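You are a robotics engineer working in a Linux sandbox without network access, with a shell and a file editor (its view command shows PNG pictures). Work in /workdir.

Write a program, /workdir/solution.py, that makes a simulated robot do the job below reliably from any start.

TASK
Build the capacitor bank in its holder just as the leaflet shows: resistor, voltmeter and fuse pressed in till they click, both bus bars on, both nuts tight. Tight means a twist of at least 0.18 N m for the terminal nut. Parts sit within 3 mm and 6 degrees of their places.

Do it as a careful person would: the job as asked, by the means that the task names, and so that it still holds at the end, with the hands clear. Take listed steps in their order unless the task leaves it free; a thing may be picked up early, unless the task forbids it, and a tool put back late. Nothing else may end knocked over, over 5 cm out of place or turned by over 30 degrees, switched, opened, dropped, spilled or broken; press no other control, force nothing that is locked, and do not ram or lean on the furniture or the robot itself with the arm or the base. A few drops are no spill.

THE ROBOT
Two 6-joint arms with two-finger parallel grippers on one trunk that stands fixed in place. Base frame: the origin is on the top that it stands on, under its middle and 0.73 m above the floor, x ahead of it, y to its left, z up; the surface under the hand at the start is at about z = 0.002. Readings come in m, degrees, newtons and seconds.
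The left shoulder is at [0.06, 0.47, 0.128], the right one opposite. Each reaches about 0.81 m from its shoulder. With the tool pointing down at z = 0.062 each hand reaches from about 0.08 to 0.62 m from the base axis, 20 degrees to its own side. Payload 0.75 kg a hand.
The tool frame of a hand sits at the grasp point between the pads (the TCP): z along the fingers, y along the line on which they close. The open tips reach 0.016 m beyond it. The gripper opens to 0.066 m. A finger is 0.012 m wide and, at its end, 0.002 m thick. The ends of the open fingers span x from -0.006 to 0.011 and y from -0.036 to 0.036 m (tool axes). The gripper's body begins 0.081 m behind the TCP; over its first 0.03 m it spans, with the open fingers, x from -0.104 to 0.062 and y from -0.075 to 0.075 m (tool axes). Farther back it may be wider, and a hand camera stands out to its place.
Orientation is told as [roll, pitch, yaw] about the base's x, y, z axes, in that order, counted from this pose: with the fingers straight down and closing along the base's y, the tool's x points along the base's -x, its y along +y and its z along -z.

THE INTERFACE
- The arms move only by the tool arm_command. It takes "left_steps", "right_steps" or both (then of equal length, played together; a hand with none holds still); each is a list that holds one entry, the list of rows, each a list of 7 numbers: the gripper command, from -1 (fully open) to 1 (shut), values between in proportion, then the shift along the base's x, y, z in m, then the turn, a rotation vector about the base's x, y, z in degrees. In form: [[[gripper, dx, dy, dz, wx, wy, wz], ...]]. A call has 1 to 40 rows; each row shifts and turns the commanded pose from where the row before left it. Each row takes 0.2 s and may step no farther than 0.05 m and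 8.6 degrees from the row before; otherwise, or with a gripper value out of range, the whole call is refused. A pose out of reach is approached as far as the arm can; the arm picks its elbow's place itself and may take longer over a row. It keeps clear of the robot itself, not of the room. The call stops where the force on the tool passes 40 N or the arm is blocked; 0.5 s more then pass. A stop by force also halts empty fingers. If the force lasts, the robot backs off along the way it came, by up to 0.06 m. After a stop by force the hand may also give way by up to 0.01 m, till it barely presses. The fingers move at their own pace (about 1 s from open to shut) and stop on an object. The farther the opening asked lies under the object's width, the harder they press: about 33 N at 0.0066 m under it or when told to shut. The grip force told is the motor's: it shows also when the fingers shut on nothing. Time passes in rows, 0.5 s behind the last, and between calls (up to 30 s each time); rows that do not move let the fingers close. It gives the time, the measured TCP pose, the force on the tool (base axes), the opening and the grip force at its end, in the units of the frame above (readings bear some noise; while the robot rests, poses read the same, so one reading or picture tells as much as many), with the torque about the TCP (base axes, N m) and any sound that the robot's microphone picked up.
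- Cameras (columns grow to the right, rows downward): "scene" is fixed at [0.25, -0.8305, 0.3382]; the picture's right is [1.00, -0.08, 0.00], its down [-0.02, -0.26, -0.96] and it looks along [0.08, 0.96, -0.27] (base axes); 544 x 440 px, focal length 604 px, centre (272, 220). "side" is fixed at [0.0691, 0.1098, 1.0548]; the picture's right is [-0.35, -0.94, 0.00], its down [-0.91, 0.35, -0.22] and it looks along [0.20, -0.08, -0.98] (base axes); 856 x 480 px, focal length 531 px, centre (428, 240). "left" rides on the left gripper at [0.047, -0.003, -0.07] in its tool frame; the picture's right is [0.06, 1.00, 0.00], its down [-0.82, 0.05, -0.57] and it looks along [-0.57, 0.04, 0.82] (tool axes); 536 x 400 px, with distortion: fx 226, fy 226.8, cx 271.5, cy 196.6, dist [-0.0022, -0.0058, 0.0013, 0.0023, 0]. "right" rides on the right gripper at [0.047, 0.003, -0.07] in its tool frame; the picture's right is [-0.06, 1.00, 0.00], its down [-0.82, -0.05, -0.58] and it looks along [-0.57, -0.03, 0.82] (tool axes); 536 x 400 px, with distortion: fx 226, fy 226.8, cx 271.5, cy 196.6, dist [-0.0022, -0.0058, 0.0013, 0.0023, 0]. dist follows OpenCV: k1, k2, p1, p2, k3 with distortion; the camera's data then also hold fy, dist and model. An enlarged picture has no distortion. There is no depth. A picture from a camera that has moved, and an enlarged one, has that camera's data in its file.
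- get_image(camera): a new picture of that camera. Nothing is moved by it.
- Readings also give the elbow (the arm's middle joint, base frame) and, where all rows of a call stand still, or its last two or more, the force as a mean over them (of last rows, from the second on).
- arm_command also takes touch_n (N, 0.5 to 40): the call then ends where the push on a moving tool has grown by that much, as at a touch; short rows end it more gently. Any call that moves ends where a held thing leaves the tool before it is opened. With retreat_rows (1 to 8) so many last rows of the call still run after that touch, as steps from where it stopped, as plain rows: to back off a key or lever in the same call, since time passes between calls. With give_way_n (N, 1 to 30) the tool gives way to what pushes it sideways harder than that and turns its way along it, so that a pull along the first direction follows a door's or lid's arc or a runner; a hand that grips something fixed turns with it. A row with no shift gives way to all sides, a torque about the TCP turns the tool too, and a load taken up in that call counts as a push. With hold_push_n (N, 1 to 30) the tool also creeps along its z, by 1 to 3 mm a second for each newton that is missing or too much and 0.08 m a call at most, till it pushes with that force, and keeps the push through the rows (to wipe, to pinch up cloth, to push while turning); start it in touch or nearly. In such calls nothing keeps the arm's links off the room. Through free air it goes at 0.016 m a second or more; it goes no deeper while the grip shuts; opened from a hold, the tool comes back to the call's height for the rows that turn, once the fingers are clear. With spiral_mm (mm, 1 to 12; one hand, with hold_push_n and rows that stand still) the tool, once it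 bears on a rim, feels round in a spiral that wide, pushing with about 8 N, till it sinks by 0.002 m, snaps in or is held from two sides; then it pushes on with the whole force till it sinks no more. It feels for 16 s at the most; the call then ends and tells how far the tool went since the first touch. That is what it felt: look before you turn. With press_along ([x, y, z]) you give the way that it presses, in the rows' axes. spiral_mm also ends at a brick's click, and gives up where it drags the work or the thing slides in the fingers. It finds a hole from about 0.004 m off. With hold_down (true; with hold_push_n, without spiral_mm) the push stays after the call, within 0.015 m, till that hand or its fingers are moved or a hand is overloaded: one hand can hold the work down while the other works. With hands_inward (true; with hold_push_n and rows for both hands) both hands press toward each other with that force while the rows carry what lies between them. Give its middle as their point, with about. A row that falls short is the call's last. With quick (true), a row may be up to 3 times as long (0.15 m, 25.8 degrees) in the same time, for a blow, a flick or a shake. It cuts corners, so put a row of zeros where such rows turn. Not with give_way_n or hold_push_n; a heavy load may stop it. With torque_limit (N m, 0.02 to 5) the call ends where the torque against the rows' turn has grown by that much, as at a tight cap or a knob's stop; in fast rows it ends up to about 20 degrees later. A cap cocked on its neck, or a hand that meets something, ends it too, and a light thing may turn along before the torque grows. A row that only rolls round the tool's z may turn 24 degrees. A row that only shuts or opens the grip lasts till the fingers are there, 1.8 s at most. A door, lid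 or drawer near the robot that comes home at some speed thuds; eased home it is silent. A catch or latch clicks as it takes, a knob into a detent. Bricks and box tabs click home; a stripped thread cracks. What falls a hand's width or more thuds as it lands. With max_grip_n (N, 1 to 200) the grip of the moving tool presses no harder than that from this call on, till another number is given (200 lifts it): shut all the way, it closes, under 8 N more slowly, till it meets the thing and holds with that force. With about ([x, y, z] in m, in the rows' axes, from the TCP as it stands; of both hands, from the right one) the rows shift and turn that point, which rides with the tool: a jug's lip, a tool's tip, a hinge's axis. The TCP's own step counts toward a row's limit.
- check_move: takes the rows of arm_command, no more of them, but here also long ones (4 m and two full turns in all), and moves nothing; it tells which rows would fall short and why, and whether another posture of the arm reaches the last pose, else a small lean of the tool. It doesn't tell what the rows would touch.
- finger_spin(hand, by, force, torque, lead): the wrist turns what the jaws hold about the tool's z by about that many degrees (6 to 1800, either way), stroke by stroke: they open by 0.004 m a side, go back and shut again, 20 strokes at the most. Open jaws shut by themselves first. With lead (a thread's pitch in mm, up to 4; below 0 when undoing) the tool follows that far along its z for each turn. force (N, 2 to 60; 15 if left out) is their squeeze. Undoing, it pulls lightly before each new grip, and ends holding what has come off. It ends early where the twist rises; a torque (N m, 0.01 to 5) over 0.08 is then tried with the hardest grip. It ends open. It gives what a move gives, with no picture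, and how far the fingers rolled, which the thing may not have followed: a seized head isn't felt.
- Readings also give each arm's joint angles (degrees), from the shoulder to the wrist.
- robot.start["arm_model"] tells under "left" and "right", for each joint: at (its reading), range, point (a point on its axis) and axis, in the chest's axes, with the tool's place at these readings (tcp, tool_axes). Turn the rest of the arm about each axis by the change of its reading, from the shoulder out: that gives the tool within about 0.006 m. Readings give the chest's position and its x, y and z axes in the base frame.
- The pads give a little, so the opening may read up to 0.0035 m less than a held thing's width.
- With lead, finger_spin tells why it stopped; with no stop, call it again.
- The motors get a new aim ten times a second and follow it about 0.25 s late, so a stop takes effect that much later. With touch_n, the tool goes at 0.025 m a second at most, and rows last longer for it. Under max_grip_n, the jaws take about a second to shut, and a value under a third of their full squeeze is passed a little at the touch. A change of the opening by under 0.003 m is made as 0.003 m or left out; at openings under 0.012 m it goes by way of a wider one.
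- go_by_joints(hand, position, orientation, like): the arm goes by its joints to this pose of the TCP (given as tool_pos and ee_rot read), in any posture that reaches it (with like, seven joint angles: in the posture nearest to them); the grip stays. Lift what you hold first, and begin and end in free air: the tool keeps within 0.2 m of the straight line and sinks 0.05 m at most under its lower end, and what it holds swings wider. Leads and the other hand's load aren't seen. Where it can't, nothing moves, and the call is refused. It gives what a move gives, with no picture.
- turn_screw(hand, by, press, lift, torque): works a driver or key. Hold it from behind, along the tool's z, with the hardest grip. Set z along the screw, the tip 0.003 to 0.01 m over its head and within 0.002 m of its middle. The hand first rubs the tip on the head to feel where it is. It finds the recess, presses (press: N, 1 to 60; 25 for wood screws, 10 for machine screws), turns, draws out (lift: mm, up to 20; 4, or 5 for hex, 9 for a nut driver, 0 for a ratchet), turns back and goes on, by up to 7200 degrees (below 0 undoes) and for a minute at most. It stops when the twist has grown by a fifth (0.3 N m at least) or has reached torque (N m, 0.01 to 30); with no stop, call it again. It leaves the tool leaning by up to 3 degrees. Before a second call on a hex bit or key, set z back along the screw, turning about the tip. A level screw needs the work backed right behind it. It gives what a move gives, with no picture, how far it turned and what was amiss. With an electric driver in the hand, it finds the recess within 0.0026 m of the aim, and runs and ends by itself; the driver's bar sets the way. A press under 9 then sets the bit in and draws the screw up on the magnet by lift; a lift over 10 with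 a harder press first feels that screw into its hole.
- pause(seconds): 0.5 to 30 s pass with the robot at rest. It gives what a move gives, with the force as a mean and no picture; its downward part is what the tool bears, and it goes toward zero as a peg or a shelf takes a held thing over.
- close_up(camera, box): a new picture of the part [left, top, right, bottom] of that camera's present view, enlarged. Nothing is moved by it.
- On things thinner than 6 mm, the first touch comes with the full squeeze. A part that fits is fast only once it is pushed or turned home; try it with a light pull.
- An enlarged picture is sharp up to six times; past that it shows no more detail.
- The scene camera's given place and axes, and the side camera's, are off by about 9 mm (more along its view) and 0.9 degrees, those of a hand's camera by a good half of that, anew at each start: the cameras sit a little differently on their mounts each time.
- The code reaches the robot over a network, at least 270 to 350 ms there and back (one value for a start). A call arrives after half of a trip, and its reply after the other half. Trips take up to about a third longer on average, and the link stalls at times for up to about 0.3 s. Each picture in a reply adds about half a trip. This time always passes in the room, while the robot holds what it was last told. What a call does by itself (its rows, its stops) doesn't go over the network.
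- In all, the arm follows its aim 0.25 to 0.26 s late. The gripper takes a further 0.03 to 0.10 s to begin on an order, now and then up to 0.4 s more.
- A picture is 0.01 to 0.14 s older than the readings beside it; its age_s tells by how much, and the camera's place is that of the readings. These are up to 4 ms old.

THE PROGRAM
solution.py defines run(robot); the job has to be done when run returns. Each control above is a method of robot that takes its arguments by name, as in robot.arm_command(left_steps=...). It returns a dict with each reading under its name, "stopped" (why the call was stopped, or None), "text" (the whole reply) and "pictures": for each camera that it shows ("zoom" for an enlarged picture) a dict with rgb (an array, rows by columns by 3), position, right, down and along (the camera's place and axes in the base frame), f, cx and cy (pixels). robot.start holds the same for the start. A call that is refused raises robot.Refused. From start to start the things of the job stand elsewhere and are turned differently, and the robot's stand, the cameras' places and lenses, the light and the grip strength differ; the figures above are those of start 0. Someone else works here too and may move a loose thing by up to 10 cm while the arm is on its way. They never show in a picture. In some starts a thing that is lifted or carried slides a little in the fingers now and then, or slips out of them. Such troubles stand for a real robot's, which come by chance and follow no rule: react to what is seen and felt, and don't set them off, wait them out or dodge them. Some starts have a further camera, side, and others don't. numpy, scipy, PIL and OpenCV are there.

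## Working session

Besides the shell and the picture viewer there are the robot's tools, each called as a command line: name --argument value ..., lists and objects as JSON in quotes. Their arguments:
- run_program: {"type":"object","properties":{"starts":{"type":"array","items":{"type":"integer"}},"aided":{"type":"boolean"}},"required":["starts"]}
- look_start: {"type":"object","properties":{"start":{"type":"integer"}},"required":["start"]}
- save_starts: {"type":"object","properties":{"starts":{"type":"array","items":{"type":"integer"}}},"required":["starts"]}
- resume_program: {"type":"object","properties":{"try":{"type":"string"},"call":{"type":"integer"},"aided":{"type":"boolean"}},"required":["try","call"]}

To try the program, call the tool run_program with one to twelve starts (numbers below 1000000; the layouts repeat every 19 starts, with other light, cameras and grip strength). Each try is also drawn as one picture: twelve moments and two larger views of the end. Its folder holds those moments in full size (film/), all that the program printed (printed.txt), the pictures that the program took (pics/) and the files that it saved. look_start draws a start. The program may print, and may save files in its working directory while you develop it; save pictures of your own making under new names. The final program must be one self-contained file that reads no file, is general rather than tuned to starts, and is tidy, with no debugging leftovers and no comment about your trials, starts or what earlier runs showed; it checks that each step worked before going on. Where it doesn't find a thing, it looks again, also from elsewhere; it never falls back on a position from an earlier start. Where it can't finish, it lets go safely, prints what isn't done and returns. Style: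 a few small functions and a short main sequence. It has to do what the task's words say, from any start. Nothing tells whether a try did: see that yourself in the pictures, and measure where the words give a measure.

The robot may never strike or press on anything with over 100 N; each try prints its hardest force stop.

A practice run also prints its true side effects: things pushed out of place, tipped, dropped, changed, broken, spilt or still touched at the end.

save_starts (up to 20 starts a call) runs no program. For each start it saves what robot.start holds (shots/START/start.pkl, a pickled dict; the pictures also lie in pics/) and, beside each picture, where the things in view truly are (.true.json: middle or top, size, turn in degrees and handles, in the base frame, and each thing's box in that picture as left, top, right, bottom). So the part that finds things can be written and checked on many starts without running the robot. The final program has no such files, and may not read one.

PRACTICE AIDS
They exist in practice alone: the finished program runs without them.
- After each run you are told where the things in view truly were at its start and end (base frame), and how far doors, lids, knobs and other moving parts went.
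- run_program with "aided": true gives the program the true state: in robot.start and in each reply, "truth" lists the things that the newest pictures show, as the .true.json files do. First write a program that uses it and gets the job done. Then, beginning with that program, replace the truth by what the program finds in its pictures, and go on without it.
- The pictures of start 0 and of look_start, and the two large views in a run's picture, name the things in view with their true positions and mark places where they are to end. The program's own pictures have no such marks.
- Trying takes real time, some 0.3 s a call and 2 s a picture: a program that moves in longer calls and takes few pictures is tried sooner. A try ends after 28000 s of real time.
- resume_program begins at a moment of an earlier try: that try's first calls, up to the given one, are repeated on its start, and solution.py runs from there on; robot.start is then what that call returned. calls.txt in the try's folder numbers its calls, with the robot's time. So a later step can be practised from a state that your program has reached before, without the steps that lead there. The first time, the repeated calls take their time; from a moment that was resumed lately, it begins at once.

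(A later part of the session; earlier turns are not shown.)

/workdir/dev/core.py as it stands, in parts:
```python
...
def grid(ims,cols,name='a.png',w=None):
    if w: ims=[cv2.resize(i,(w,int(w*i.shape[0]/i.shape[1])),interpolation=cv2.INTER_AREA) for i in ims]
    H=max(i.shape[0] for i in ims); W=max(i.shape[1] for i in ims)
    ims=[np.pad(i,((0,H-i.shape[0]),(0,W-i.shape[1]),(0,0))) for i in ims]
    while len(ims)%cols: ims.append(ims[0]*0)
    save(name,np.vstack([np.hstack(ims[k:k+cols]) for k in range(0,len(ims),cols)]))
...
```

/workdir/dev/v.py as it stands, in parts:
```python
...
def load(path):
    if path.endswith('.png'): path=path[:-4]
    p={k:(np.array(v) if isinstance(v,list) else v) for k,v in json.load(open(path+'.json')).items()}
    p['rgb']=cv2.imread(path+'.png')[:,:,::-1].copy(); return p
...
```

```bash
cd /workdir; cat dev/core.py dev/calib.py dev/hold.py dev/coarse.py dev/fing.py dev/hcal.py dev/kinlib.py dev/kin1.py dev/x.py dev/data.py
```

```text
import glob,json,pickle,os,sys
def _src(pats):
    for p in pats:
        for f in sorted(glob.glob('/workdir/src/'+p)):
            exec(compile(open(f).read(),f,'exec'),globals())
_src(os.environ.get('SRC','s[0-2]_*.py').split())
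np.set_printoptions(precision=2,suppress=True,linewidth=170)
def campose(p):
    T=np.eye(4); T[:3,:3]=Rotation.from_matrix(np.array([p['right'],p['down'],p['along']]).T).as_matrix(); T[:3,3]=p['position']; return T
def loadpic(path):
    if path.endswith('.png'): path=path[:-4]
    p={k:(np.array(v) if isinstance(v,list) else v) for k,v in json.load(open(path+'.json')).items()}
    p['rgb']=cv2.imread(path+'.png')[:,:,::-1].copy()
    return undist(p)
def undist(p):
    if 'dist' in p:
        p=dict(p)
        K=np.array([[p['f'],0,p['cx']],[0,p['fy'],p['cy']],[0,0,1]]); K2=K.copy(); K2[1,1]=p['f']
        p['rgb']=cv2.undistort(p['rgb'],K,np.array(p.pop('dist')),None,K2)
    return p
def loadview(path):
    p=loadpic(path); return View(p,campose(p))
def draw(view,shape,T,others=(),img=None,k=2,reach=3):
    if img is None: img=cv2.resize(view.rgb,None,fx=k,fy=k,interpolation=cv2.INTER_CUBIC)
    e=outline(view,shape,T,list(others))
    if len(e[0]):
        off,st,px,n=find_edges(view,T,e,reach)
        for p,s,o in zip(px,st,off):
            cv2.circle(img,tuple(((p+0.5)*k-0.5).round().astype(int)),1,(0,255,0) if s>0.5 and abs(o)<1.5 else (255,0,255),-1 if k>1 else 1)
    return img
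def save(name,rgb): cv2.imwrite('/workdir/pics/'+name,np.ascontiguousarray(rgb[:,:,::-1]))
def grid(ims,cols,name='a.png',w=None):
    if w: ims=[cv2.resize(i,(w,int(w*i.shape[0]/i.shape[1])),interpolation=cv2.INTER_AREA) for i in ims]
    H=max(i.shape[0] for i in ims); W=max(i.shape[1] for i in ims)
    ims=[np.pad(i,((0,H-i.shape[0]),(0,W-i.shape[1]),(0,0))) for i in ims]
    while len(ims)%cols: ims.append(ims[0]*0)
    save(name,np.vstack([np.hstack(ims[k:k+cols]) for k in range(0,len(ims),cols)]))
def show6(T): t=twist(T); return np.r_[t[:3]*1000,t[3:]/DEG]
from core import *
from scipy.spatial import cKDTree
def anchors(shape,solids,pts):
    """for edge points: (solid, a, b, t) in the builder's corner arrays"""
    _,idx=cKDTree(shape.edges[:,:3]).query(pts); out=[]
    for p,i in zip(pts,idx):
        s=int(shape.edges[i,12]); d=shape.edges[i,3:6]; C=solids[s][1]*MM-p
        al=C@d; off=norm(C-al[:,None]*d); on=off<1e-6
        a=np.where(on&(al<0),al,-9).argmax(); b=np.where(on&(al>0),al,9).argmin()
        out.append((s,a,b,-al[a]/(al[b]-al[a])))
    return out
def calibrate(build,P,free,obs,poses,spread,spacing=1.5,reaches=(8,6,4,3,3,3),sig=3,priors=None,verbose=True):
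    """obs: (view, pose index, build args, others)"""
    P=dict(P); P00=dict(P); poses=list(poses); priors=list(poses) if priors is None else priors
    m=len(free); n=m+6*len(poses)
    for reach in reaches:
        A=np.zeros((n,n)); g=np.zeros(n); cache={}; shares=[]; ms=[]
        for view,k,args,others in obs:
            if args not in cache:
                S=build(P,*args); dS=[[ (c2-c)/0.01 for (_,c),(_,c2) in zip(S,build({**P,f:P[f]+0.01},*args))] for f in free]
                cache[args]=(S,Shape(S,spacing),[np.stack([d[i] for d in dS],-1) for i in range(len(S))])
            S,shape,dS=cache[args]; T=poses[k]
            e=outline(view,shape,T,list(others))
            if not len(e[0]): shares.append(0); continue
            off,st,px,nr=find_edges(view,T,e,reach)
            w=st/(1+(off/(0.35*reach))**2)**2/4
            J6=edge_slopes(view,T,e[0],nr)
            dP=np.array([(1-t)*dS[s][a]+t*dS[s][b] for s,a,b,t in anchors(shape,S,e[0])])*MM
            J=np.c_[np.einsum('nk,nkm->nm',J6[:,:3],dP),J6]; ix=np.r_[np.arange(m),m+6*k+np.arange(6)]
            A[np.ix_(ix,ix)]+=J.T@(w[:,None]*J); g[ix]+=J.T@(w*off)
            shares.append((st*(abs(off)<1.5)).mean()); ms.append(abs(off[st>.5]))
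        for i,f in enumerate(free): A[i,i]+=1/sig**2; g[i]-=(P[f]-P00[f])/sig**2
        for k,T in enumerate(poses):
            ix=m+6*k+np.arange(6); A[ix,ix]+=1/np.square(spread); g[ix]-=twist(inv(priors[k])@T)/np.square(spread)
        x=np.linalg.solve(A,g)
        for i,f in enumerate(free): P[f]+=x[i]
        poses=[T@pose(x[m+6*k:m+6*k+3],x[m+6*k+3:m+6*k+6]) for k,T in enumerate(poses)]
    sd=np.sqrt(np.diag(np.linalg.inv(A)))
    if verbose:
        print('share %.2f median miss %.2f'%(np.mean(shares),np.median(np.concatenate(ms))))
        print(', '.join(f'{f}={P[f]:.2f}({sd[i]:.2f})' for i,f in enumerate(free)))
    return P,poses,shares
DOWN=np.diag([-1.,1,-1,1])
def readpose(r,h):
    T=np.eye(4); T[:3,:3]=Rotation.from_euler('xyz',r[h+'_ee_rot'],degrees=True).as_matrix()@DOWN[:3,:3]; T[:3,3]=r[h+'_tool_pos']; return T
from core import *
P0=dict(px=155,y0=-80,y1=38,th=6,pb=1,rr=24.5,rh=14,ri=22.3,sy=-57,bx=-85,fx=85,bl=29,bw=11.5,bt=3.3,fh=9,vl=28,vw=17,fr=13.5,fi=9.6,sh=12,qx=135,qy=10,q0=11,q1=9,qh=63,st=14,vx=0,sr=3,fb=1)
def frame(cx,cy,l,w,t,h,b):
    out=[]
    for s in(-1,1):
        out.append(('black',np.array([(cx+x,cy+s*y,z) for x in(-l,l) for y,z in((w,0),(w,h),(w-t+b,h),(w-t,h-2*b),(w-t,0))],float)))
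        out.append(('black',np.array([(cx+s*x,cy+y,z) for y in(-w,w) for x,z in((l,0),(l,h),(l-t+b,h),(l-t,h-2*b),(l-t,0))],float)))
    return out
def holder(p):
    S=[('plate',box((-p['px'],p['px']),(p['y0'],p['y1']),(-p['th'],0),p['pb']))]
    for x in(-81,-27,27,81):
        S+=[('wall',lathe([(p['rr'],0),(p['rr'],p['rh'])],(x,0))),('rim',disc(p['rr'],p['rh']+.05,(x,0))),('wall',disc(p['ri'],p['rh']+.1,(x,0))),('any',box((x-6,x+6),(-25,-20),(0,p['rh']+.2)))]
    S+=frame(p['bx'],p['sy'],p['bl'],p['bw'],p['bt'],p['fh'],p['fb'])+frame(p['vx'],p['sy'],p['vl'],p['vw'],p['bt'],p['fh'],p['fb'])
    S+=[('black',lathe([(p['fr'],0),(p['fr'],p['sh'])],(p['fx'],p['sy']))),('any',disc(11,p['sh']+.1,(p['fx'],p['sy'])))]
    for s,c in((-1,'black'),(1,'red')):
        at=(s*p['qx'],s*p['qy'])
        S+=[(c,lathe([(p['q0'],0),(p['q1'],p['qh'])],at)),('brass',lathe([(p['sr'],p['qh']),(p['sr'],p['qh']+p['st']-1.5),(p['sr']-1,p['qh']+p['st'])],at,np.arange(0,360,20)))]
    return S
if __name__=='__main__':
    import time
    t=time.time(); H=Shape(holder(P0),2); print(time.time()-t,len(H.edges))
    D='/workdir/runs/005_start4/pics/'
    ims=[]
    for n in['014_zoom','029_right','030_zoom','039_right']:
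        v=loadview(D+n); T=flat(.367,-.130,.008,-90.7)
        t=time.time()
        for reach in(.02,.008): T,sh,I=fit([v],H,T,[.03]*3+[.1]*3,reach)
        print(n,show6(T),sh,time.time()-t)
        ims.append(draw(v,H,T,k=1.5 if v.size[0]<600 else 1))
    grid(ims,2)
from hold import *
def holder_guesses(view,step=0.002):
    xs,ys=np.arange(0.0,0.7,step),np.arange(-0.6,0.6,step)
    ground=np.stack(np.broadcast_arrays(xs[:,None],ys[None],0.008),-1)
    px=view.project(ground)
    light=view.sample(px)[...,2]; valid=view.inside(px).astype(np.float32)
    def band(im,valid):
        b=lambda s: cv2.GaussianBlur(im*valid,(0,0),s)/(cv2.GaussianBlur(valid,(0,0),s)+1e-3)
        return np.tanh((b(1.5)-b(7))/0.06)*valid
    im=band(light,valid).astype(np.float32)
    g=np.arange(-90,91)*step/MM
    out=[]
    for yaw in range(-114,-65,4):
        c,s=np.cos(yaw*DEG),np.sin(yaw*DEG)
        X=c*g[:,None]+s*g[None]; Y=-s*g[:,None]+c*g[None]
        t=np.where((abs(X)<155)&(Y>-80)&(Y<38),0.12,0)
        for cx,l,w in((-85,29,11.5),(0,28,17)):
            d=np.maximum(abs(X-cx)-l,abs(Y+57)-w); t[(d<0)&(d>-5)]=-0.12
        t[np.hypot(X-85,Y+57)<13.5]=-0.12
        t=band(t.astype(np.float32),np.ones(t.shape,np.float32)).astype(np.float32)
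        sc=cv2.filter2D(im,-1,t/(t**2).sum(),borderType=cv2.BORDER_CONSTANT)
        i,j=np.unravel_index(sc.argmax(),sc.shape)
        out.append((sc[i,j],xs[i],ys[j],yaw))
    return sorted(out,reverse=True)
def find_holder(view,H,others=()):
    best=None
    for sc,x,y,yaw in holder_guesses(view)[:4]:
        T=flat(x,y,0.008,yaw)
        for reach in(.015,.006): T,sh,I=fit([view],H,T,[.03]*3+[.1]*3,reach,others)
        if best is None or sh>best[1]: best=(T,sh,sc)
    return best
if __name__=='__main__':
    H=Shape(holder(P0),2)
    for s in range(19):
        o=[]
        for c in('left','right','side'):
            v=loadview(f'/workdir/shots/{s}/pics/000_{c}')
            T,sh,sc=find_holder(v,H); o.append(f'{show6(T).round(0)} {sh:.2f} {sc:.2f}')
        print(s,*o)
from calib import *
from data import samples
F0=dict(xa=-6,xb=6,t=2,zt=16,xc=-22,xd=22,g=1.5,w=22,g0=0)
def finger(p,width):
    S=[]
    for s in(-1,1):
        S.append(('finger',np.array([(x,s*(width/2+y),p['zt']) for x in(p['xa'],p['xb']) for y in(p['g0'],p['t'])]+[(x,s*(width/2+y),-35) for x in(p['xc'],p['xd']) for y in(p['g'],p['w'])],float)))
        S.append(('any',np.array([(x,s*(width/2+y),z) for x,z in((26,-33),(32,-45),(32,-62),(-32,-62),(-26,-33)) for y in(0,32)],float)))
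    return S
if __name__=='__main__':
    obs=[];poses=[]
    for run in('007_start2','007_start8','007_start11'):
        st,S=samples(run)
        for h in('left','right'):
            ss=[s for s in S if s['h']==h][:8]
            for s in ss[2:]:
                v=View(s['pic'],inv(readpose(s['r'],h))@campose(s['pic']))
                obs.append((v,len(poses),(round(s['r'][h+'_grip_width']*1000,1),),()))
            poses.append(np.eye(4))
    n0=len(obs)
    for s in range(39):
        st=pickle.load(open(f'/workdir/shots/{s}/start.pkl','rb'))
        for h in('left','right'):
            p=undist(st['pictures'][h]); obs.append((View(p,inv(readpose(st,h))@campose(p)),len(poses),(66.,),())); poses.append(np.eye(4))
    pri=list(poses)
    P,poses,sh=calibrate(finger,F0,['xc','xd','w'],obs,poses,[.003]*3+[.008]*3,reaches=(40,30,20,20,12,12,8),priors=pri,sig=10)
    P,poses,sh=calibrate(finger,P,['xa','xb','t','xc','xd','g','w','g0'],obs,poses,[.003]*3+[.008]*3,reaches=(12,8,6,4,3,3,3),priors=pri)
    X=np.array([show6(T) for T in poses]); print(X[:6]); print(X.mean(0),X.std(0)); print(np.round(sh,1))
    grid([draw(o[0],Shape(finger(P,*o[2])),poses[o[1]],k=1) for o in obs[:6]],3)
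from calib import *
from data import samples
from fing import finger
from coarse import holder,P0,holder_guesses,find_holder
FP=dict(xa=-1.2,xb=8.6,t=1.9,zt=16,xc=-18.9,xd=19,g=4.8,w=23.7,g0=0)
def fingers(w,grow=0):
    if not grow: return Shape(finger(FP,w))
    p=dict(FP,xa=-1.2-grow,xb=8.6+grow,t=1.9+grow,zt=16+grow,g0=-grow/2,g=4.8-grow,xc=-19-grow,xd=19+grow,w=24+grow)
    S=[('any',c) for _,c in finger(p,w)]
    S+=[('any',np.array([(x,s*(w/2+y),z) for x,z in((-19,-35),(-30,-70),(20,-70),(19,-35)) for y in(4,32)],float)) for s in(-1,1)]
    return Shape(S)
if __name__=='__main__':
    H=Shape(holder(P0),2); F66=fingers(66,1); out=[]
    for run in('007_start2','007_start8','007_start11'):
        st,S=samples(run)
        p=st['pictures']['side']; H0=find_holder(View(p,campose(p)),H)[0]; H0=flat(.37,H0[1,3],.008,-90)
        for h in('left','right'):
            ss=[s for s in S if s['h']==h]
            vs=[View(s['pic'],inv(readpose(s['r'],h))@campose(s['pic'])) for s in ss[6:8]]
            Tf=np.eye(4)
            for reach in(.012,.004): Tf,sh,_=fit(vs,fingers(66),Tf,[.004]*3+[.008]*3,reach,prior=np.eye(4))
            mount=inv(Tf)@vs[0].camera
            print(run,h,show6(Tf),sh)
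            shs=[]
            for s in ss[8:]:
                s.update(run=run,mount=mount,H0=H0,told=vs[0].camera)
                if s['part'] is None:
                    tool=readpose(s['r'],h); v=View(s['pic'],tool@mount); oth=[(F66,tool)]
                    best=(None,0)
                    for T in [flat(x,y,.008,yaw) for sc,x,y,yaw in holder_guesses(v)[:2]]+[pose(tool[:3,3])@spin('z',a)@pose(-tool[:3,3])@H0 for a in(-5,0,5)]:
                        for reach in(.02,.008): T,sh,I=fit([v],H,T,[.03]*3+[.1]*3,reach,oth)
                        if sh>best[1] and norm(T[:3,3]-H0[:3,3])<.06: best=(T,sh)
                    s['H'],s['share']=best; shs.append(best[1])
                out.append(s)
            print(np.round(shs,1))
    pickle.dump(out,open('hcal.pkl','wb'))
from core import *
SH={'left':np.array([.06,.47,.128]),'right':np.array([.06,-.47,.128])}
LINKS=[((0,0,0),2),((0,0,0),1),((.06,0,.3),1),((0,0,.3),2),((0,0,0),1),((0,0,.1997),2)]
def frames(h,q):
    T=pose(SH[h]); F=[]
    for (sh,ax),a in zip(LINKS,q):
        T=T@pose(sh,np.eye(3)[ax]*a); F.append(T)
    return F
def fk(h,q): return frames(h,q)[-1]
def ik(h,T):
    w=T[:3,3]-.1997*T[:3,2]-SH[h]; a=np.arctan2(w[1],w[0]); r=np.hypot(w[0],w[1]); d=norm(w); u=np.hypot(.06,.3); o=np.arctan2(.06,.3)
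    bend=np.arccos(np.clip((d*d-u*u-.09)/(2*u*.3),-1,1))
    b=np.arctan2(r,w[2])-np.arctan2(.3*np.sin(bend),u+.3*np.cos(bend))-o; c=bend+o
    R=(pose(turn=(0,0,a))@pose(turn=(0,b+c,0)))[:3,:3].T@T[:3,:3]
    return np.array([a,b,c,np.arctan2(R[1,2],R[0,2]),np.arccos(R[2,2]),np.arctan2(R[2,1],-R[2,0])])
def jac(h,q):
    F=frames(h,q); p=F[-1][:3,3]
    return np.array([np.r_[np.cross(T[:3,ax],p-T[:3,3]),T[:3,ax]] for T,(_,ax) in zip(F,LINKS)]).T
def grav(h,q):
    F=frames(h,q); hand=carry(F[5],(-.01,0,-.11))
    ms=[(.8,carry(F[1],(.02,0,.26)),1),(.7,carry(F[2],(0,0,.19)),2),(.75,hand,5)]
    return np.array([sum(m*9.81*np.cross(c-F[j][:3,3],[0,0,-1])@F[j][:3,LINKS[j][1]] for m,c,k in ms if k>=j) for j in range(6)])
def cmdT(c):
    T=np.eye(4); T[:3,:3]=c[1]; T[:3,3]=c[0]; return T
from kinlib import *
from scipy.optimize import least_squares
S=[s for s in pickle.load(open('kin.pkl','rb')) if s['share']>.7]
for s in S: s['q']=ik(s['h'],s['tool']); s['qc']=ik(s['h'],cmdT(s['cmd'])); s['g']=grav(s['h'],s['q'])
print(len(S),S[0]['q']/DEG,S[0]['r']['left_joint angles'])
W=np.r_[[1000]*3,[1/DEG*2]*3]
for run in('007_start2','007_start8','007_start11'):
    R=[s for s in S if s['run']==run]
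    def res(x,raw=False):
        H=flat(x[0],x[1],.007,x[2]/DEG); o=[]
        for s in R:
            y=x[3+12*(s['h']=='right'):][:12]
            o.append(twist(inv(fk(s['h'],s['q']+y[:6])@pose(y[6:9],y[9:12]))@H@s['cam_in_H']@inv(s['mount'])))
        if raw: return np.array(o)
        return np.r_[(np.array(o)*W).ravel(),x[3:]*np.tile(np.r_[[5]*6,[300]*3,[50]*3],2)]
    x=np.zeros(27); x[:3]=.37,R[0]['H0'][1,3],-np.pi/2
    x=least_squares(res,x,loss='soft_l1').x
    print(run,x[:2]*1000,x[2]/DEG); e=res(x,True)
    for k,h in enumerate(('left','right')):
        y=x[3+12*k:][:12]; print(' ',h,y[:6]/DEG,y[6:9]*1000,y[9:]/DEG)
        ix=[i for i,s in enumerate(R) if s['h']==h]
        print('    rms',e[ix].std(0)*np.r_[[1000]*3,[1/DEG]*3])
        H=flat(x[0],x[1],.007,x[2]/DEG)
        for i in ix:
            s=R[i]; s['dq']=(ik(h,H@s['cam_in_H']@inv(s['mount'])@inv(pose(y[6:9],y[9:12])))-s['q']-y[:6])/DEG
        D=np.array([R[i]['dq'] for i in ix]); print('    joint rms',D.std(0))
pickle.dump(S,open('kin1.pkl','wb'))
# plots
img=np.full((6*200,4*380,3),255,np.uint8)
cols={('007_start2','left'):(255,0,0),('007_start2','right'):(255,150,0),('007_start8','left'):(0,160,0),('007_start8','right'):(0,200,200),('007_start11','left'):(0,0,255),('007_start11','right'):(200,0,200)}
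for j in range(6):
    Y=np.array([s['dq'][j] for s in S]); E=np.array([(s['qc']-s['q'])[j]/DEG for s in S]); G=np.array([s['g'][j] for s in S]); Q=np.array([s['q'][j]/DEG for s in S])
    for k,(nm,X,YY) in enumerate((('dq/q',Q,Y),('dq/grav',G,Y),('dq/lag',E,Y),('lag/grav',G,E))):
        x0,x1=X.min(),X.max()+1e-6; y0,y1=np.percentile(YY,[.5,99.5])
        for s,a,b in zip(S,X,YY): cv2.circle(img,(int(k*380+10+360*(a-x0)/(x1-x0)),int(j*200+195-175*(b-y0)/(y1-y0))),2,cols[s['run'],s['h']],-1)
        cv2.putText(img,f'j{j} {nm} x {x0:.1f}..{x1:.1f} y {y0:.2f}..{y1:.2f}',(k*380+5,j*200+14),0,.45,(0,0,0),1); cv2.rectangle(img,(k*380,j*200),(k*380+379,j*200+199),(0,0,0))
save('a.png',img)
import numpy as np, time, os, pickle
from scipy.spatial.transform import Rotation as Rot
R0=np.diag([-1.,1,-1])
def rot(rpy): return Rot.from_euler('xyz',rpy,degrees=True).as_matrix()@R0
def rpy(R): return Rot.from_matrix(R@R0).as_euler('xyz',degrees=True)
class Log:
    def __init__(s,robot): s.r=robot; s.log=[]; s.start=robot.start; s.Refused=robot.Refused
    def __getattr__(s,n):
        def f(**k):
            r=getattr(s.r,n)(**k); s.log.append((n,k,r)); return r
        return f
    def save(s): pickle.dump((s.start,s.log),open('log.pkl','wb'))
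def proj(pic,P):
    d=np.asarray(P)-pic['position']
    z=d@pic['along']
    return np.array([pic['cx']+pic['f']*(d@pic['right'])/z,pic['cy']+pic.get('fy',pic['f'])*(d@pic['down'])/z]).T
def zoom(robot,cam,c,k,W=536,H=400):
    w,h=W/k,H/k
    l=np.clip(c[0]-w/2,0,W-w); t=np.clip(c[1]-h/2,0,H-h)
    return robot.close_up(camera=cam,box=[int(l),int(t),int(l+w),int(t+h)])
SH={'left':np.array([.06,.47,.128]),'right':np.array([.06,-.47,.128])}
def split(h,p,R):
    z=R[:,2]; ax=np.cross([0,0,-1],z); s=np.linalg.norm(ax)
    v=ax/s*np.arcsin(min(s,1)) if s>1e-9 else np.zeros(3)
    Y=Rot.from_rotvec(-v).as_matrix()@R@R0
    az=np.arctan2(*(p-SH[h])[1::-1])
    return v,(np.arctan2(Y[1,0],Y[0,0])-az+np.pi)%(2*np.pi)-np.pi
def join(h,p,v,rel):
    az=np.arctan2(*(p-SH[h])[1::-1])
    return Rot.from_rotvec(v).as_matrix()@Rot.from_rotvec([0,0,rel+az]).as_matrix()@R0
class A:
    def __init__(s,robot,h,p,o):
        s.robot,s.h=robot,h; s.p=np.array(p,float); s.R=rot(o); s.g=-1
        s.r=robot.go_by_joints(hand=h,position=list(p),orientation=list(o))
    def to(s,p,R=None,step=0.03,rest=1,**k):
        p=np.array(p,float); R=s.R if R is None else R
        v0,y0=split(s.h,s.p,s.R); v1,y1=split(s.h,p,R)
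        n=int(max(np.linalg.norm(p-s.p)/step,(np.linalg.norm(v1-v0)+abs(y1-y0)+np.linalg.norm(p-s.p)*3)/np.radians(8)))+1
        rows=[];pp,RR=s.p,s.R
        for t in np.arange(1,n+1)/n:
            q=s.p+t*(p-s.p); Q=join(s.h,q,v0+t*(v1-v0),y0+t*(y1-y0))
            rows.append([s.g,*(q-pp),*Rot.from_matrix(Q@RR.T).as_rotvec(degrees=True)]); pp,RR=q,Q
        rows+=[[s.g,0,0,0,0,0,0]]*rest
        for i in range(0,len(rows),40):
            s.r=s.robot.arm_command(**{s.h+'_steps':[[[float(x) for x in r] for r in rows[i:i+40]]]},**k)
            if s.r['stopped']: print('stopped',s.r['stopped'])
        s.p,s.R=p,R
        s.robot.log.append(('cmd',s.h,(p,R)))
        return s.r
    def pic(s,k=1,c=(268,150)): return zoom(s.robot,s.h,c,k)['pictures']['zoom']
def reach_ok(h,p,R,lim=0.585):
    return np.linalg.norm(p-0.2*R[:,2]-SH[h])<lim
from core import *
def samples(run):
    start,log=pickle.load(open(f'/workdir/runs/{run}/log.pkl','rb'))
    out=[];last=None;cmd={};part=None;prevq={}
    for n,k,r in log:
        if n=='cmd': cmd[k]=r
        elif n=='part': part=k
        elif n=='close_up':
            h=k['camera']
            if h in('left','right'):
                out.append(dict(h=h,pic=r['pictures']['zoom'],r=last,cmd=cmd.get(h),part=part)); part=None
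        elif r is not None and 't' in r: last=r
    return start,out
if __name__=='__main__':
    st,S=samples('007_start2')
    ims=[]
    for h in('left','right'):
        ss=[s for s in S if s['h']==h][:8]
        print([s['r'][h+'_grip_width'] for s in ss])
        if h=='left':
            for i in(0,2,4,6):
                im=(255*(ss[i]['pic']['rgb']/255)**0.5).astype(np.uint8); ims.append(cv2.resize(im,None,fx=1.5,fy=1.5))
    grid(ims,2)
```

```bash
cd /workdir; cat solution.py; ls runs/005_start4/pics | head -80; cat shots/4/pics/000_side.true.json | head -c 2500; python3 -c "
import pickle
P=pickle.load(open('dev/P.pkl','rb')); print({k:round(float(v),2) for k,v in P.items()})"
```

```text
import sys; sys.path.insert(0,'/workdir/dev')
from x import *
import kinlib as K
def run(robot):
    rec=[]; rng=np.random.default_rng(1)
    for P in ([.37,.12,.14],[.30,.30,.14]):
        C={}
        for h,s in(('left',1),('right',-1)):
            p=[P[0],s*P[1],P[2]]; robot.go_by_joints(hand=h,position=[p[0],p[1],.2],orientation=[0,0,0]); robot.go_by_joints(hand=h,position=p,orientation=[0,0,0]); C[h]=K.ik(h,K.cmdT((p,rot([0,0,0]))))
        seq=[np.ones(6)*.12]*16+[np.ones(6)*-.12]*22+[np.ones(6)*.12]*16+[np.zeros(6)]*3+[rng.choice([-1,1],6)*rng.uniform(.1,1.3,6) for i in range(30)]
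        acc=np.zeros(6)
        for i,d in enumerate(seq):
            d=d*[1,1,-1,1,1,1]
            if i>56: d=np.where(abs(acc+d)>1.8,-d,d)
            acc+=d
            k={}
            for h in C:
                a=K.fk(h,C[h]); C[h]=C[h]+np.radians(d); b=K.fk(h,C[h])
                k[h+'_steps']=[[[-1.,*map(float,b[:3,3]-a[:3,3]),*map(float,np.degrees(K.rotvec(b@K.inv(a))))]]]
            r=robot.arm_command(**k); rec.append((dict(C),r))
    pickle.dump(rec,open('rec.pkl','wb'))
000_left.json
000_left.png
000_right.json
000_right.png
000_scene.json
000_scene.png
000_side.json
000_side.png
001_zoom.json
001_zoom.png
002_zoom.json
002_zoom.png
003_zoom.json
003_zoom.png
004_zoom.json
004_zoom.png
005_zoom.json
005_zoom.png
006_zoom.json
006_zoom.png
007_zoom.json
007_zoom.png
008_zoom.json
008_zoom.png
009_zoom.json
009_zoom.png
010_zoom.json
010_zoom.png
011_zoom.json
011_zoom.png
012_zoom.json
012_zoom.png
014_zoom.json
014_zoom.png
015_zoom.json
015_zoom.png
017_right.json
017_right.png
018_zoom.json
018_zoom.png
019_zoom.json
019_zoom.png
022_right.json
022_right.png
023_zoom.json
023_zoom.png
024_zoom.json
024_zoom.png
026_right.json
026_right.png
029_right.json
029_right.png
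030_zoom.json
030_zoom.png
032_right.json
032_right.png
033_zoom.json
033_zoom.png
035_right.json
035_right.png
036_zoom.json
036_zoom.png
039_right.json
039_right.png
040_zoom.json
040_zoom.png
041_zoom.json
041_zoom.png
044_right.json
044_right.png
045_zoom.json
045_zoom.png
047_right.json
047_right.png
048_zoom.json
048_zoom.png
051_right.json
051_right.png
052_zoom.json
052_zoom.png
{"time_s": 0.0, "things": [{"name": "can capacitor", "centre": [0.484, -0.155, 0.037], "size": [0.04, 0.046, 0.07], "yaw": -89.0, "tilt": 0, "foot_top_z": [0.002, 0.073], "box": [485, 142, 510, 177]}, {"name": "can capacitor", "centre": [0.445, 0.048, 0.037], "size": [0.04, 0.046, 0.07], "yaw": 150.0, "tilt": 0, "foot_top_z": [0.002, 0.073], "box": [377, 173, 402, 205]}, {"name": "can capacitor", "centre": [0.44, 0.168, 0.037], "size": [0.04, 0.046, 0.07], "yaw": 146.0, "tilt": 0, "foot_top_z": [0.002, 0.073], "box": [310, 181, 337, 212]}, {"name": "can capacitor", "centre": [0.152, 0.126, 0.035], "size": [0.04, 0.046, 0.07], "yaw": -65.0, "tilt": 0, "foot_top_z": [0.0, 0.071], "box": [340, 340, 367, 369]}, {"name": "red bus bar", "centre": [0.252, -0.338, 0.016], "size": [0.238, 0.015, 0.027], "yaw": 91.0, "tilt": 0, "foot_top_z": [0.002, 0.029], "box": [545, 267, 677, 289]}, {"name": "black bus bar", "centre": [0.118, -0.202, 0.014], "size": [0.238, 0.015, 0.027], "yaw": 123.0, "tilt": 0, "foot_top_z": [0.0, 0.027], "box": [490, 315, 599, 407]}, {"name": "terminal nut", "centre": [0.455, -0.321, 0.011], "size": [0.027, 0.027, 0.018], "yaw": 178.0, "tilt": 0, "foot_top_z": [0.002, 0.02], "box": [578, 163, 594, 179]}, {"name": "terminal nut", "centre": [0.36, -0.315, 0.011], "size": [0.027, 0.027, 0.018], "yaw": -86.0, "tilt": 0, "foot_top_z": [0.002, 0.02], "box": [582, 212, 599, 228]},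 {"name": "voltmeter", "centre": [0.47, -0.46, 0.014], "size": [0.048, 0.026, 0.024], "yaw": 173.0, "tilt": 0, "foot_top_z": [0.002, 0.026], "box": [649, 144, 668, 172]}, {"name": "bleed resistor", "centre": [0.466, -0.066, 0.01], "size": [0.05, 0.015, 0.022], "yaw": -26.0, "tilt": 90, "foot_top_z": [0.002, 0.017], "box": [439, 162, 460, 192]}, {"name": "fuse cartridge", "centre": [0.48, -0.373, 0.011], "size": [0.018, 0.018, 0.032], "yaw": 177.0, "tilt": 90, "foot_top_z": [0.002, 0.02], "box": [606, 147, 617, 167]}, {"name": "leaflet", "centre": [0.494, 0.5, 0.133], "size": [0.42, 0.193, 0.265], "yaw": -90.0, "tilt": 0, "foot_top_z": [0.0, 0.265], "box": [0, 85, 259, 246]}, {"name": "clamp nut", "centre": [0.306, 0.48, 0.074], "size": [0.027, 0.027, 0.018], "yaw": -90.0, "tilt": 0, "foot_top_z": [0.065, 0.083], "box": [126, 270, 146, 287]}, {"name": "clamp bridge", "centre": [0.26, 0.48, 0.072], "size": [0.046, 0.116, 0.026], "yaw": -90.0, "tilt": 0, "foot_top_z": [0.059, 0.085], "box": [119, 272, 154, 342]}, {"name": "clamp nut", "centre": [0.214, 0.48, 0.074], "size": [0{'px': 154.95, 'y0': -81.95, 'y1': 38.16, 'th': 5.0, 'pb': 1.0, 'rr': 24.73, 'rh': 13.99, 'ri': 21.61, 'sy': -58.02, 'bx': -85.05, 'fx': 85.11, 'bl': 28.63, 'bw': 11.14, 'bt': 3.24, 'fh': 6.69, 'vl': 27.63, 'vw': 16.66, 'fr': 12.79, 'fi': 9.6, 'sh': 11.83, 'qx': 135.1, 'qy': 10.06, 'q0': 10.49, 'q1': 8.81, 'qh': 63.34, 'st': 11.71, 'vx': 0.03, 'sr': 3.25, 'fb': 1.0}
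```

View /workdir/start0/pics/000_side.png

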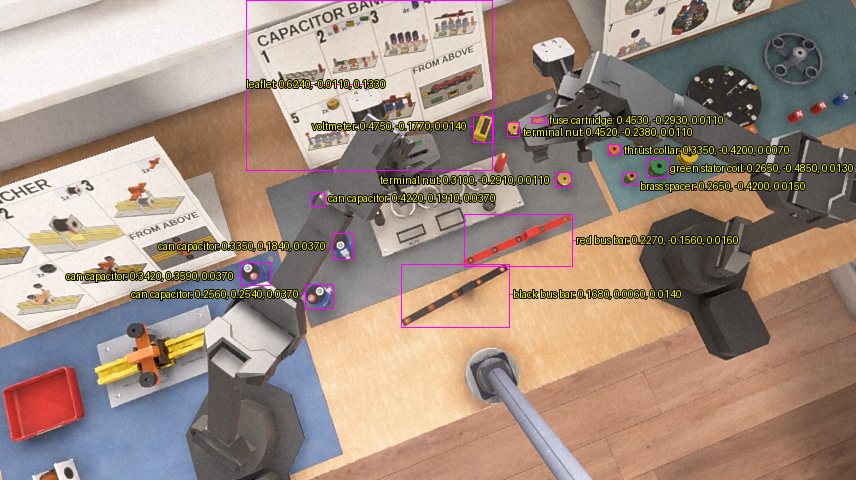

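```bash
cd /workdir/dev; cat > p1.py <<'E'
from calib import *
S=[s for s in pickle.load(open('hcal.pkl','rb')) if s['part'] is not None]
print(len(S))
for i,s in enumerate(S): print(i,s['run'],s['h'],s['part'] if not isinstance(s['part'],dict) else (s['part']['name'],s['part']['centre'],s['part']['yaw'],s['part']['tilt']),s['pic']['f'])
E
python3 p1.py
```

```text
81
0 007_start2 left ('can capacitor', [0.157, 0.135, 0.035], -119.0, 0) 670.9
1 007_start2 left ('can capacitor', [0.157, 0.135, 0.035], -119.0, 0) 670.9
2 007_start2 left ('can capacitor', [0.157, 0.135, 0.035], -119.0, 0) 670.9
3 007_start2 left ('can capacitor', [0.559, 0.282, 0.035], 47.0, 0) 670.9
4 007_start2 left ('can capacitor', [0.559, 0.282, 0.035], 47.0, 0) 670.9
5 007_start2 left ('can capacitor', [0.559, 0.282, 0.035], 47.0, 0) 670.9
6 007_start2 left ('can capacitor', [0.355, 0.266, 0.037], -54.0, 0) 670.9
7 007_start2 left ('can capacitor', [0.355, 0.266, 0.037], -54.0, 0) 670.9
8 007_start2 left ('can capacitor', [0.355, 0.266, 0.037], -54.0, 0) 670.9
9 007_start2 left ('black bus bar', [0.231, 0.166, 0.016], 98.0, 0) 262.2
10 007_start2 left ('black bus bar', [0.231, 0.166, 0.016], 98.0, 0) 262.2
11 007_start2 left ('black bus bar', [0.231, 0.166, 0.016], 98.0, 0) 262.2
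12 007_start2 right ('red bus bar', [0.174, -0.162, 0.015], 107.0, 1) 262.2
13 007_start2 right ('red bus bar', [0.174, -0.162, 0.015], 107.0, 1) 262.2
14 007_start2 right ('red bus bar', [0.174, -0.162, 0.015], 107.0, 1) 262.2
15 007_start2 right ('terminal nut', [0.317, -0.163, 0.011], -119.0, 0) 669.1
16 007_start2 right ('terminal nut', [0.317, -0.163, 0.011], -119.0, 0) 669.1
17 007_start2 right ('terminal nut', [0.317, -0.163, 0.011], -119.0, 0) 669.1
18 007_start2 right ('terminal nut', [0.428, -0.141, 0.011], 155.0, 0) 669.1
19 007_start2 right ('terminal nut', [0.428, -0.141, 0.011], 155.0, 0) 669.1
20 007_start2 right ('terminal nut', [0.428, -0.141, 0.011], 155.0, 0) 669.1
21 007_start2 right ('voltmeter', [0.353, -0.259, 0.014], 171.0, 0) 669.1
22 007_start2 right ('voltmeter', [0.353, -0.259, 0.014], 171.0, 0) 669.1
23 007_start2 right ('voltmeter', [0.353, -0.259, 0.014], 171.0, 0) 669.1
24 007_start2 right ('fuse cartridge', [0.402, -0.194, 0.011], 176.0, 90) 669.1
25 007_start2 right ('fuse cartridge', [0.402, -0.194, 0.011], 176.0, 90) 669.1
26 007_start2 right ('fuse cartridge', [0.402, -0.194, 0.011], 176.0, 90) 669.1
27 007_start8 left ('can capacitor', [0.456, 0.079, 0.037], 174.0, 0) 670.9
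28 007_start8 left ('can capacitor', [0.456, 0.079, 0.037], 174.0, 0) 670.9
29 007_start8 left ('can capacitor', [0.456, 0.079, 0.037], 174.0, 0) 670.9
30 007_start8 left ('can capacitor', [0.237, 0.186, 0.037], 55.0, 0) 670.9
31 007_start8 left ('can capacitor', [0.237, 0.186, 0.037], 55.0, 0) 670.9
32 007_start8 left ('can capacitor', [0.237, 0.186, 0.037], 55.0, 0) 670.9
33 007_start8 left ('can capacitor', [0.414, 0.263, 0.037], 119.0, 0) 670.9
34 007_start8 left ('can capacitor', [0.414, 0.263, 0.037], 119.0, 0) 670.9
35 007_start8 left ('can capacitor', [0.414, 0.263, 0.037], 119.0, 0) 670.9
36 007_start8 left ('can capacitor', [0.469, 0.189, 0.037], 0.0, 0) 670.9
37 007_start8 left ('can capacitor', [0.469, 0.189, 0.037], 0.0, 0) 670.9
38 007_start8 left ('can capacitor', [0.469, 0.189, 0.037], 0.0, 0) 670.9
39 007_start8 left ('black bus bar', [0.128, 0.243, 0.014], -95.0, 0) 262.2
40 007_start8 left ('black bus bar', [0.128, 0.243, 0.014], -95.0, 0) 262.2
41 007_start8 left ('black bus bar', [0.128, 0.243, 0.014], -95.0, 0) 262.2
42 007_start8 left ('bleed resistor', [0.215, 0.03, 0.01], 100.0, 90) 669.1
43 007_start8 left ('bleed resistor', [0.215, 0.03, 0.01], 100.0, 90) 669.1
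44 007_start8 left ('bleed resistor', [0.215, 0.03, 0.01], 100.0, 90) 669.1
45 007_start8 right ('terminal nut', [0.216, -0.083, 0.011], 178.0, 0) 669.1
46 007_start8 right ('terminal nut', [0.216, -0.083, 0.011], 178.0, 0) 669.1
47 007_start8 right ('terminal nut', [0.216, -0.083, 0.011], 178.0, 0) 669.1
48 007_start8 right ('terminal nut', [0.381, -0.268, 0.01], 114.0, 8) 669.1
49 007_start8 right ('terminal nut', [0.381, -0.268, 0.01], 114.0, 8) 669.1
50 007_start8 right ('terminal nut', [0.381, -0.268, 0.01], 114.0, 8) 669.1
51 007_start8 right ('fuse cartridge', [0.401, -0.158, 0.011], -106.0, 90) 669.1
52 007_start8 right ('fuse cartridge', [0.401, -0.158, 0.011], -106.0, 90) 669.1
53 007_start8 right ('fuse cartridge', [0.401, -0.158, 0.011], -106.0, 90) 669.1
54 007_start11 left ('can capacitor', [0.333, 0.255, 0.037], -84.0, 0) 670.9
55 007_start11 left ('can capacitor', [0.333, 0.255, 0.037], -84.0, 0) 670.9
56 007_start11 left ('can capacitor', [0.333, 0.255, 0.037], -84.0, 0) 670.9
57 007_start11 left ('can capacitor', [0.443, 0.181, 0.037], 138.0, 0) 670.9
58 007_start11 left ('can capacitor', [0.443, 0.181, 0.037], 138.0, 0) 670.9
59 007_start11 left ('can capacitor', [0.443, 0.181, 0.037], 138.0, 0) 670.9
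60 007_start11 left ('can capacitor', [0.367, 0.169, 0.037], -119.0, 0) 670.9
61 007_start11 left ('can capacitor', [0.367, 0.169, 0.037], -119.0, 0) 670.9
62 007_start11 left ('can capacitor', [0.367, 0.169, 0.037], -119.0, 0) 670.9
63 007_start11 left ('black bus bar', [0.256, 0.064, 0.016], 91.0, 0) 262.2
64 007_start11 left ('black bus bar', [0.256, 0.064, 0.016], 91.0, 0) 262.2
65 007_start11 left ('black bus bar', [0.256, 0.064, 0.016], 91.0, 0) 262.2
66 007_start11 right ('red bus bar', [0.155, -0.083, 0.015], -113.0, 0) 262.2
67 007_start11 right ('red bus bar', [0.155, -0.083, 0.015], -113.0, 0) 262.2
68 007_start11 right ('red bus bar', [0.155, -0.083, 0.015], -113.0, 0) 262.2
69 007_start11 right ('terminal nut', [0.179, -0.271, 0.009], -5.0, 0) 669.1
70 007_start11 right ('terminal nut', [0.179, -0.271, 0.009], -5.0, 0) 669.1
71 007_start11 right ('terminal nut', [0.179, -0.271, 0.009], -5.0, 0) 669.1
72 007_start11 right ('voltmeter', [0.371, -0.252, 0.014], -126.0, 0) 669.1
73 007_start11 right ('voltmeter', [0.371, -0.252, 0.014], -126.0, 0) 669.1
74 007_start11 right ('voltmeter', [0.371, -0.252, 0.014], -126.0, 0) 669.1
75 007_start11 right ('bleed resistor', [0.489, -0.29, 0.01], -91.0, 90) 669.1
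76 007_start11 right ('bleed resistor', [0.489, -0.29, 0.01], -91.0, 90) 669.1
77 007_start11 right ('bleed resistor', [0.489, -0.29, 0.01], -91.0, 90) 669.1
78 007_start11 right ('fuse cartridge', [0.247, -0.16, 0.011], 67.0, 90) 669.1
79 007_start11 right ('fuse cartridge', [0.247, -0.16, 0.011], 67.0, 90) 669.1
80 007_start11 right ('fuse cartridge', [0.247, -0.16, 0.011], 67.0, 90) 669.1
```

```bash
cd /workdir/dev; cat > p1.py <<'E'
from calib import *
S=[s for s in pickle.load(open('hcal.pkl','rb')) if s['part'] is not None]
grid([S[i]['pic']['rgb'] for i in(0,1,2,6,7,8,15,16,17,21,22,23,24,25,26,42,43,44)],6,'a.png',w=320)
grid([S[i]['pic']['rgb'] for i in(9,10,11,12,13,14)],3,'b.png')
E
python3 p1.py
```

```text
(no output)
```

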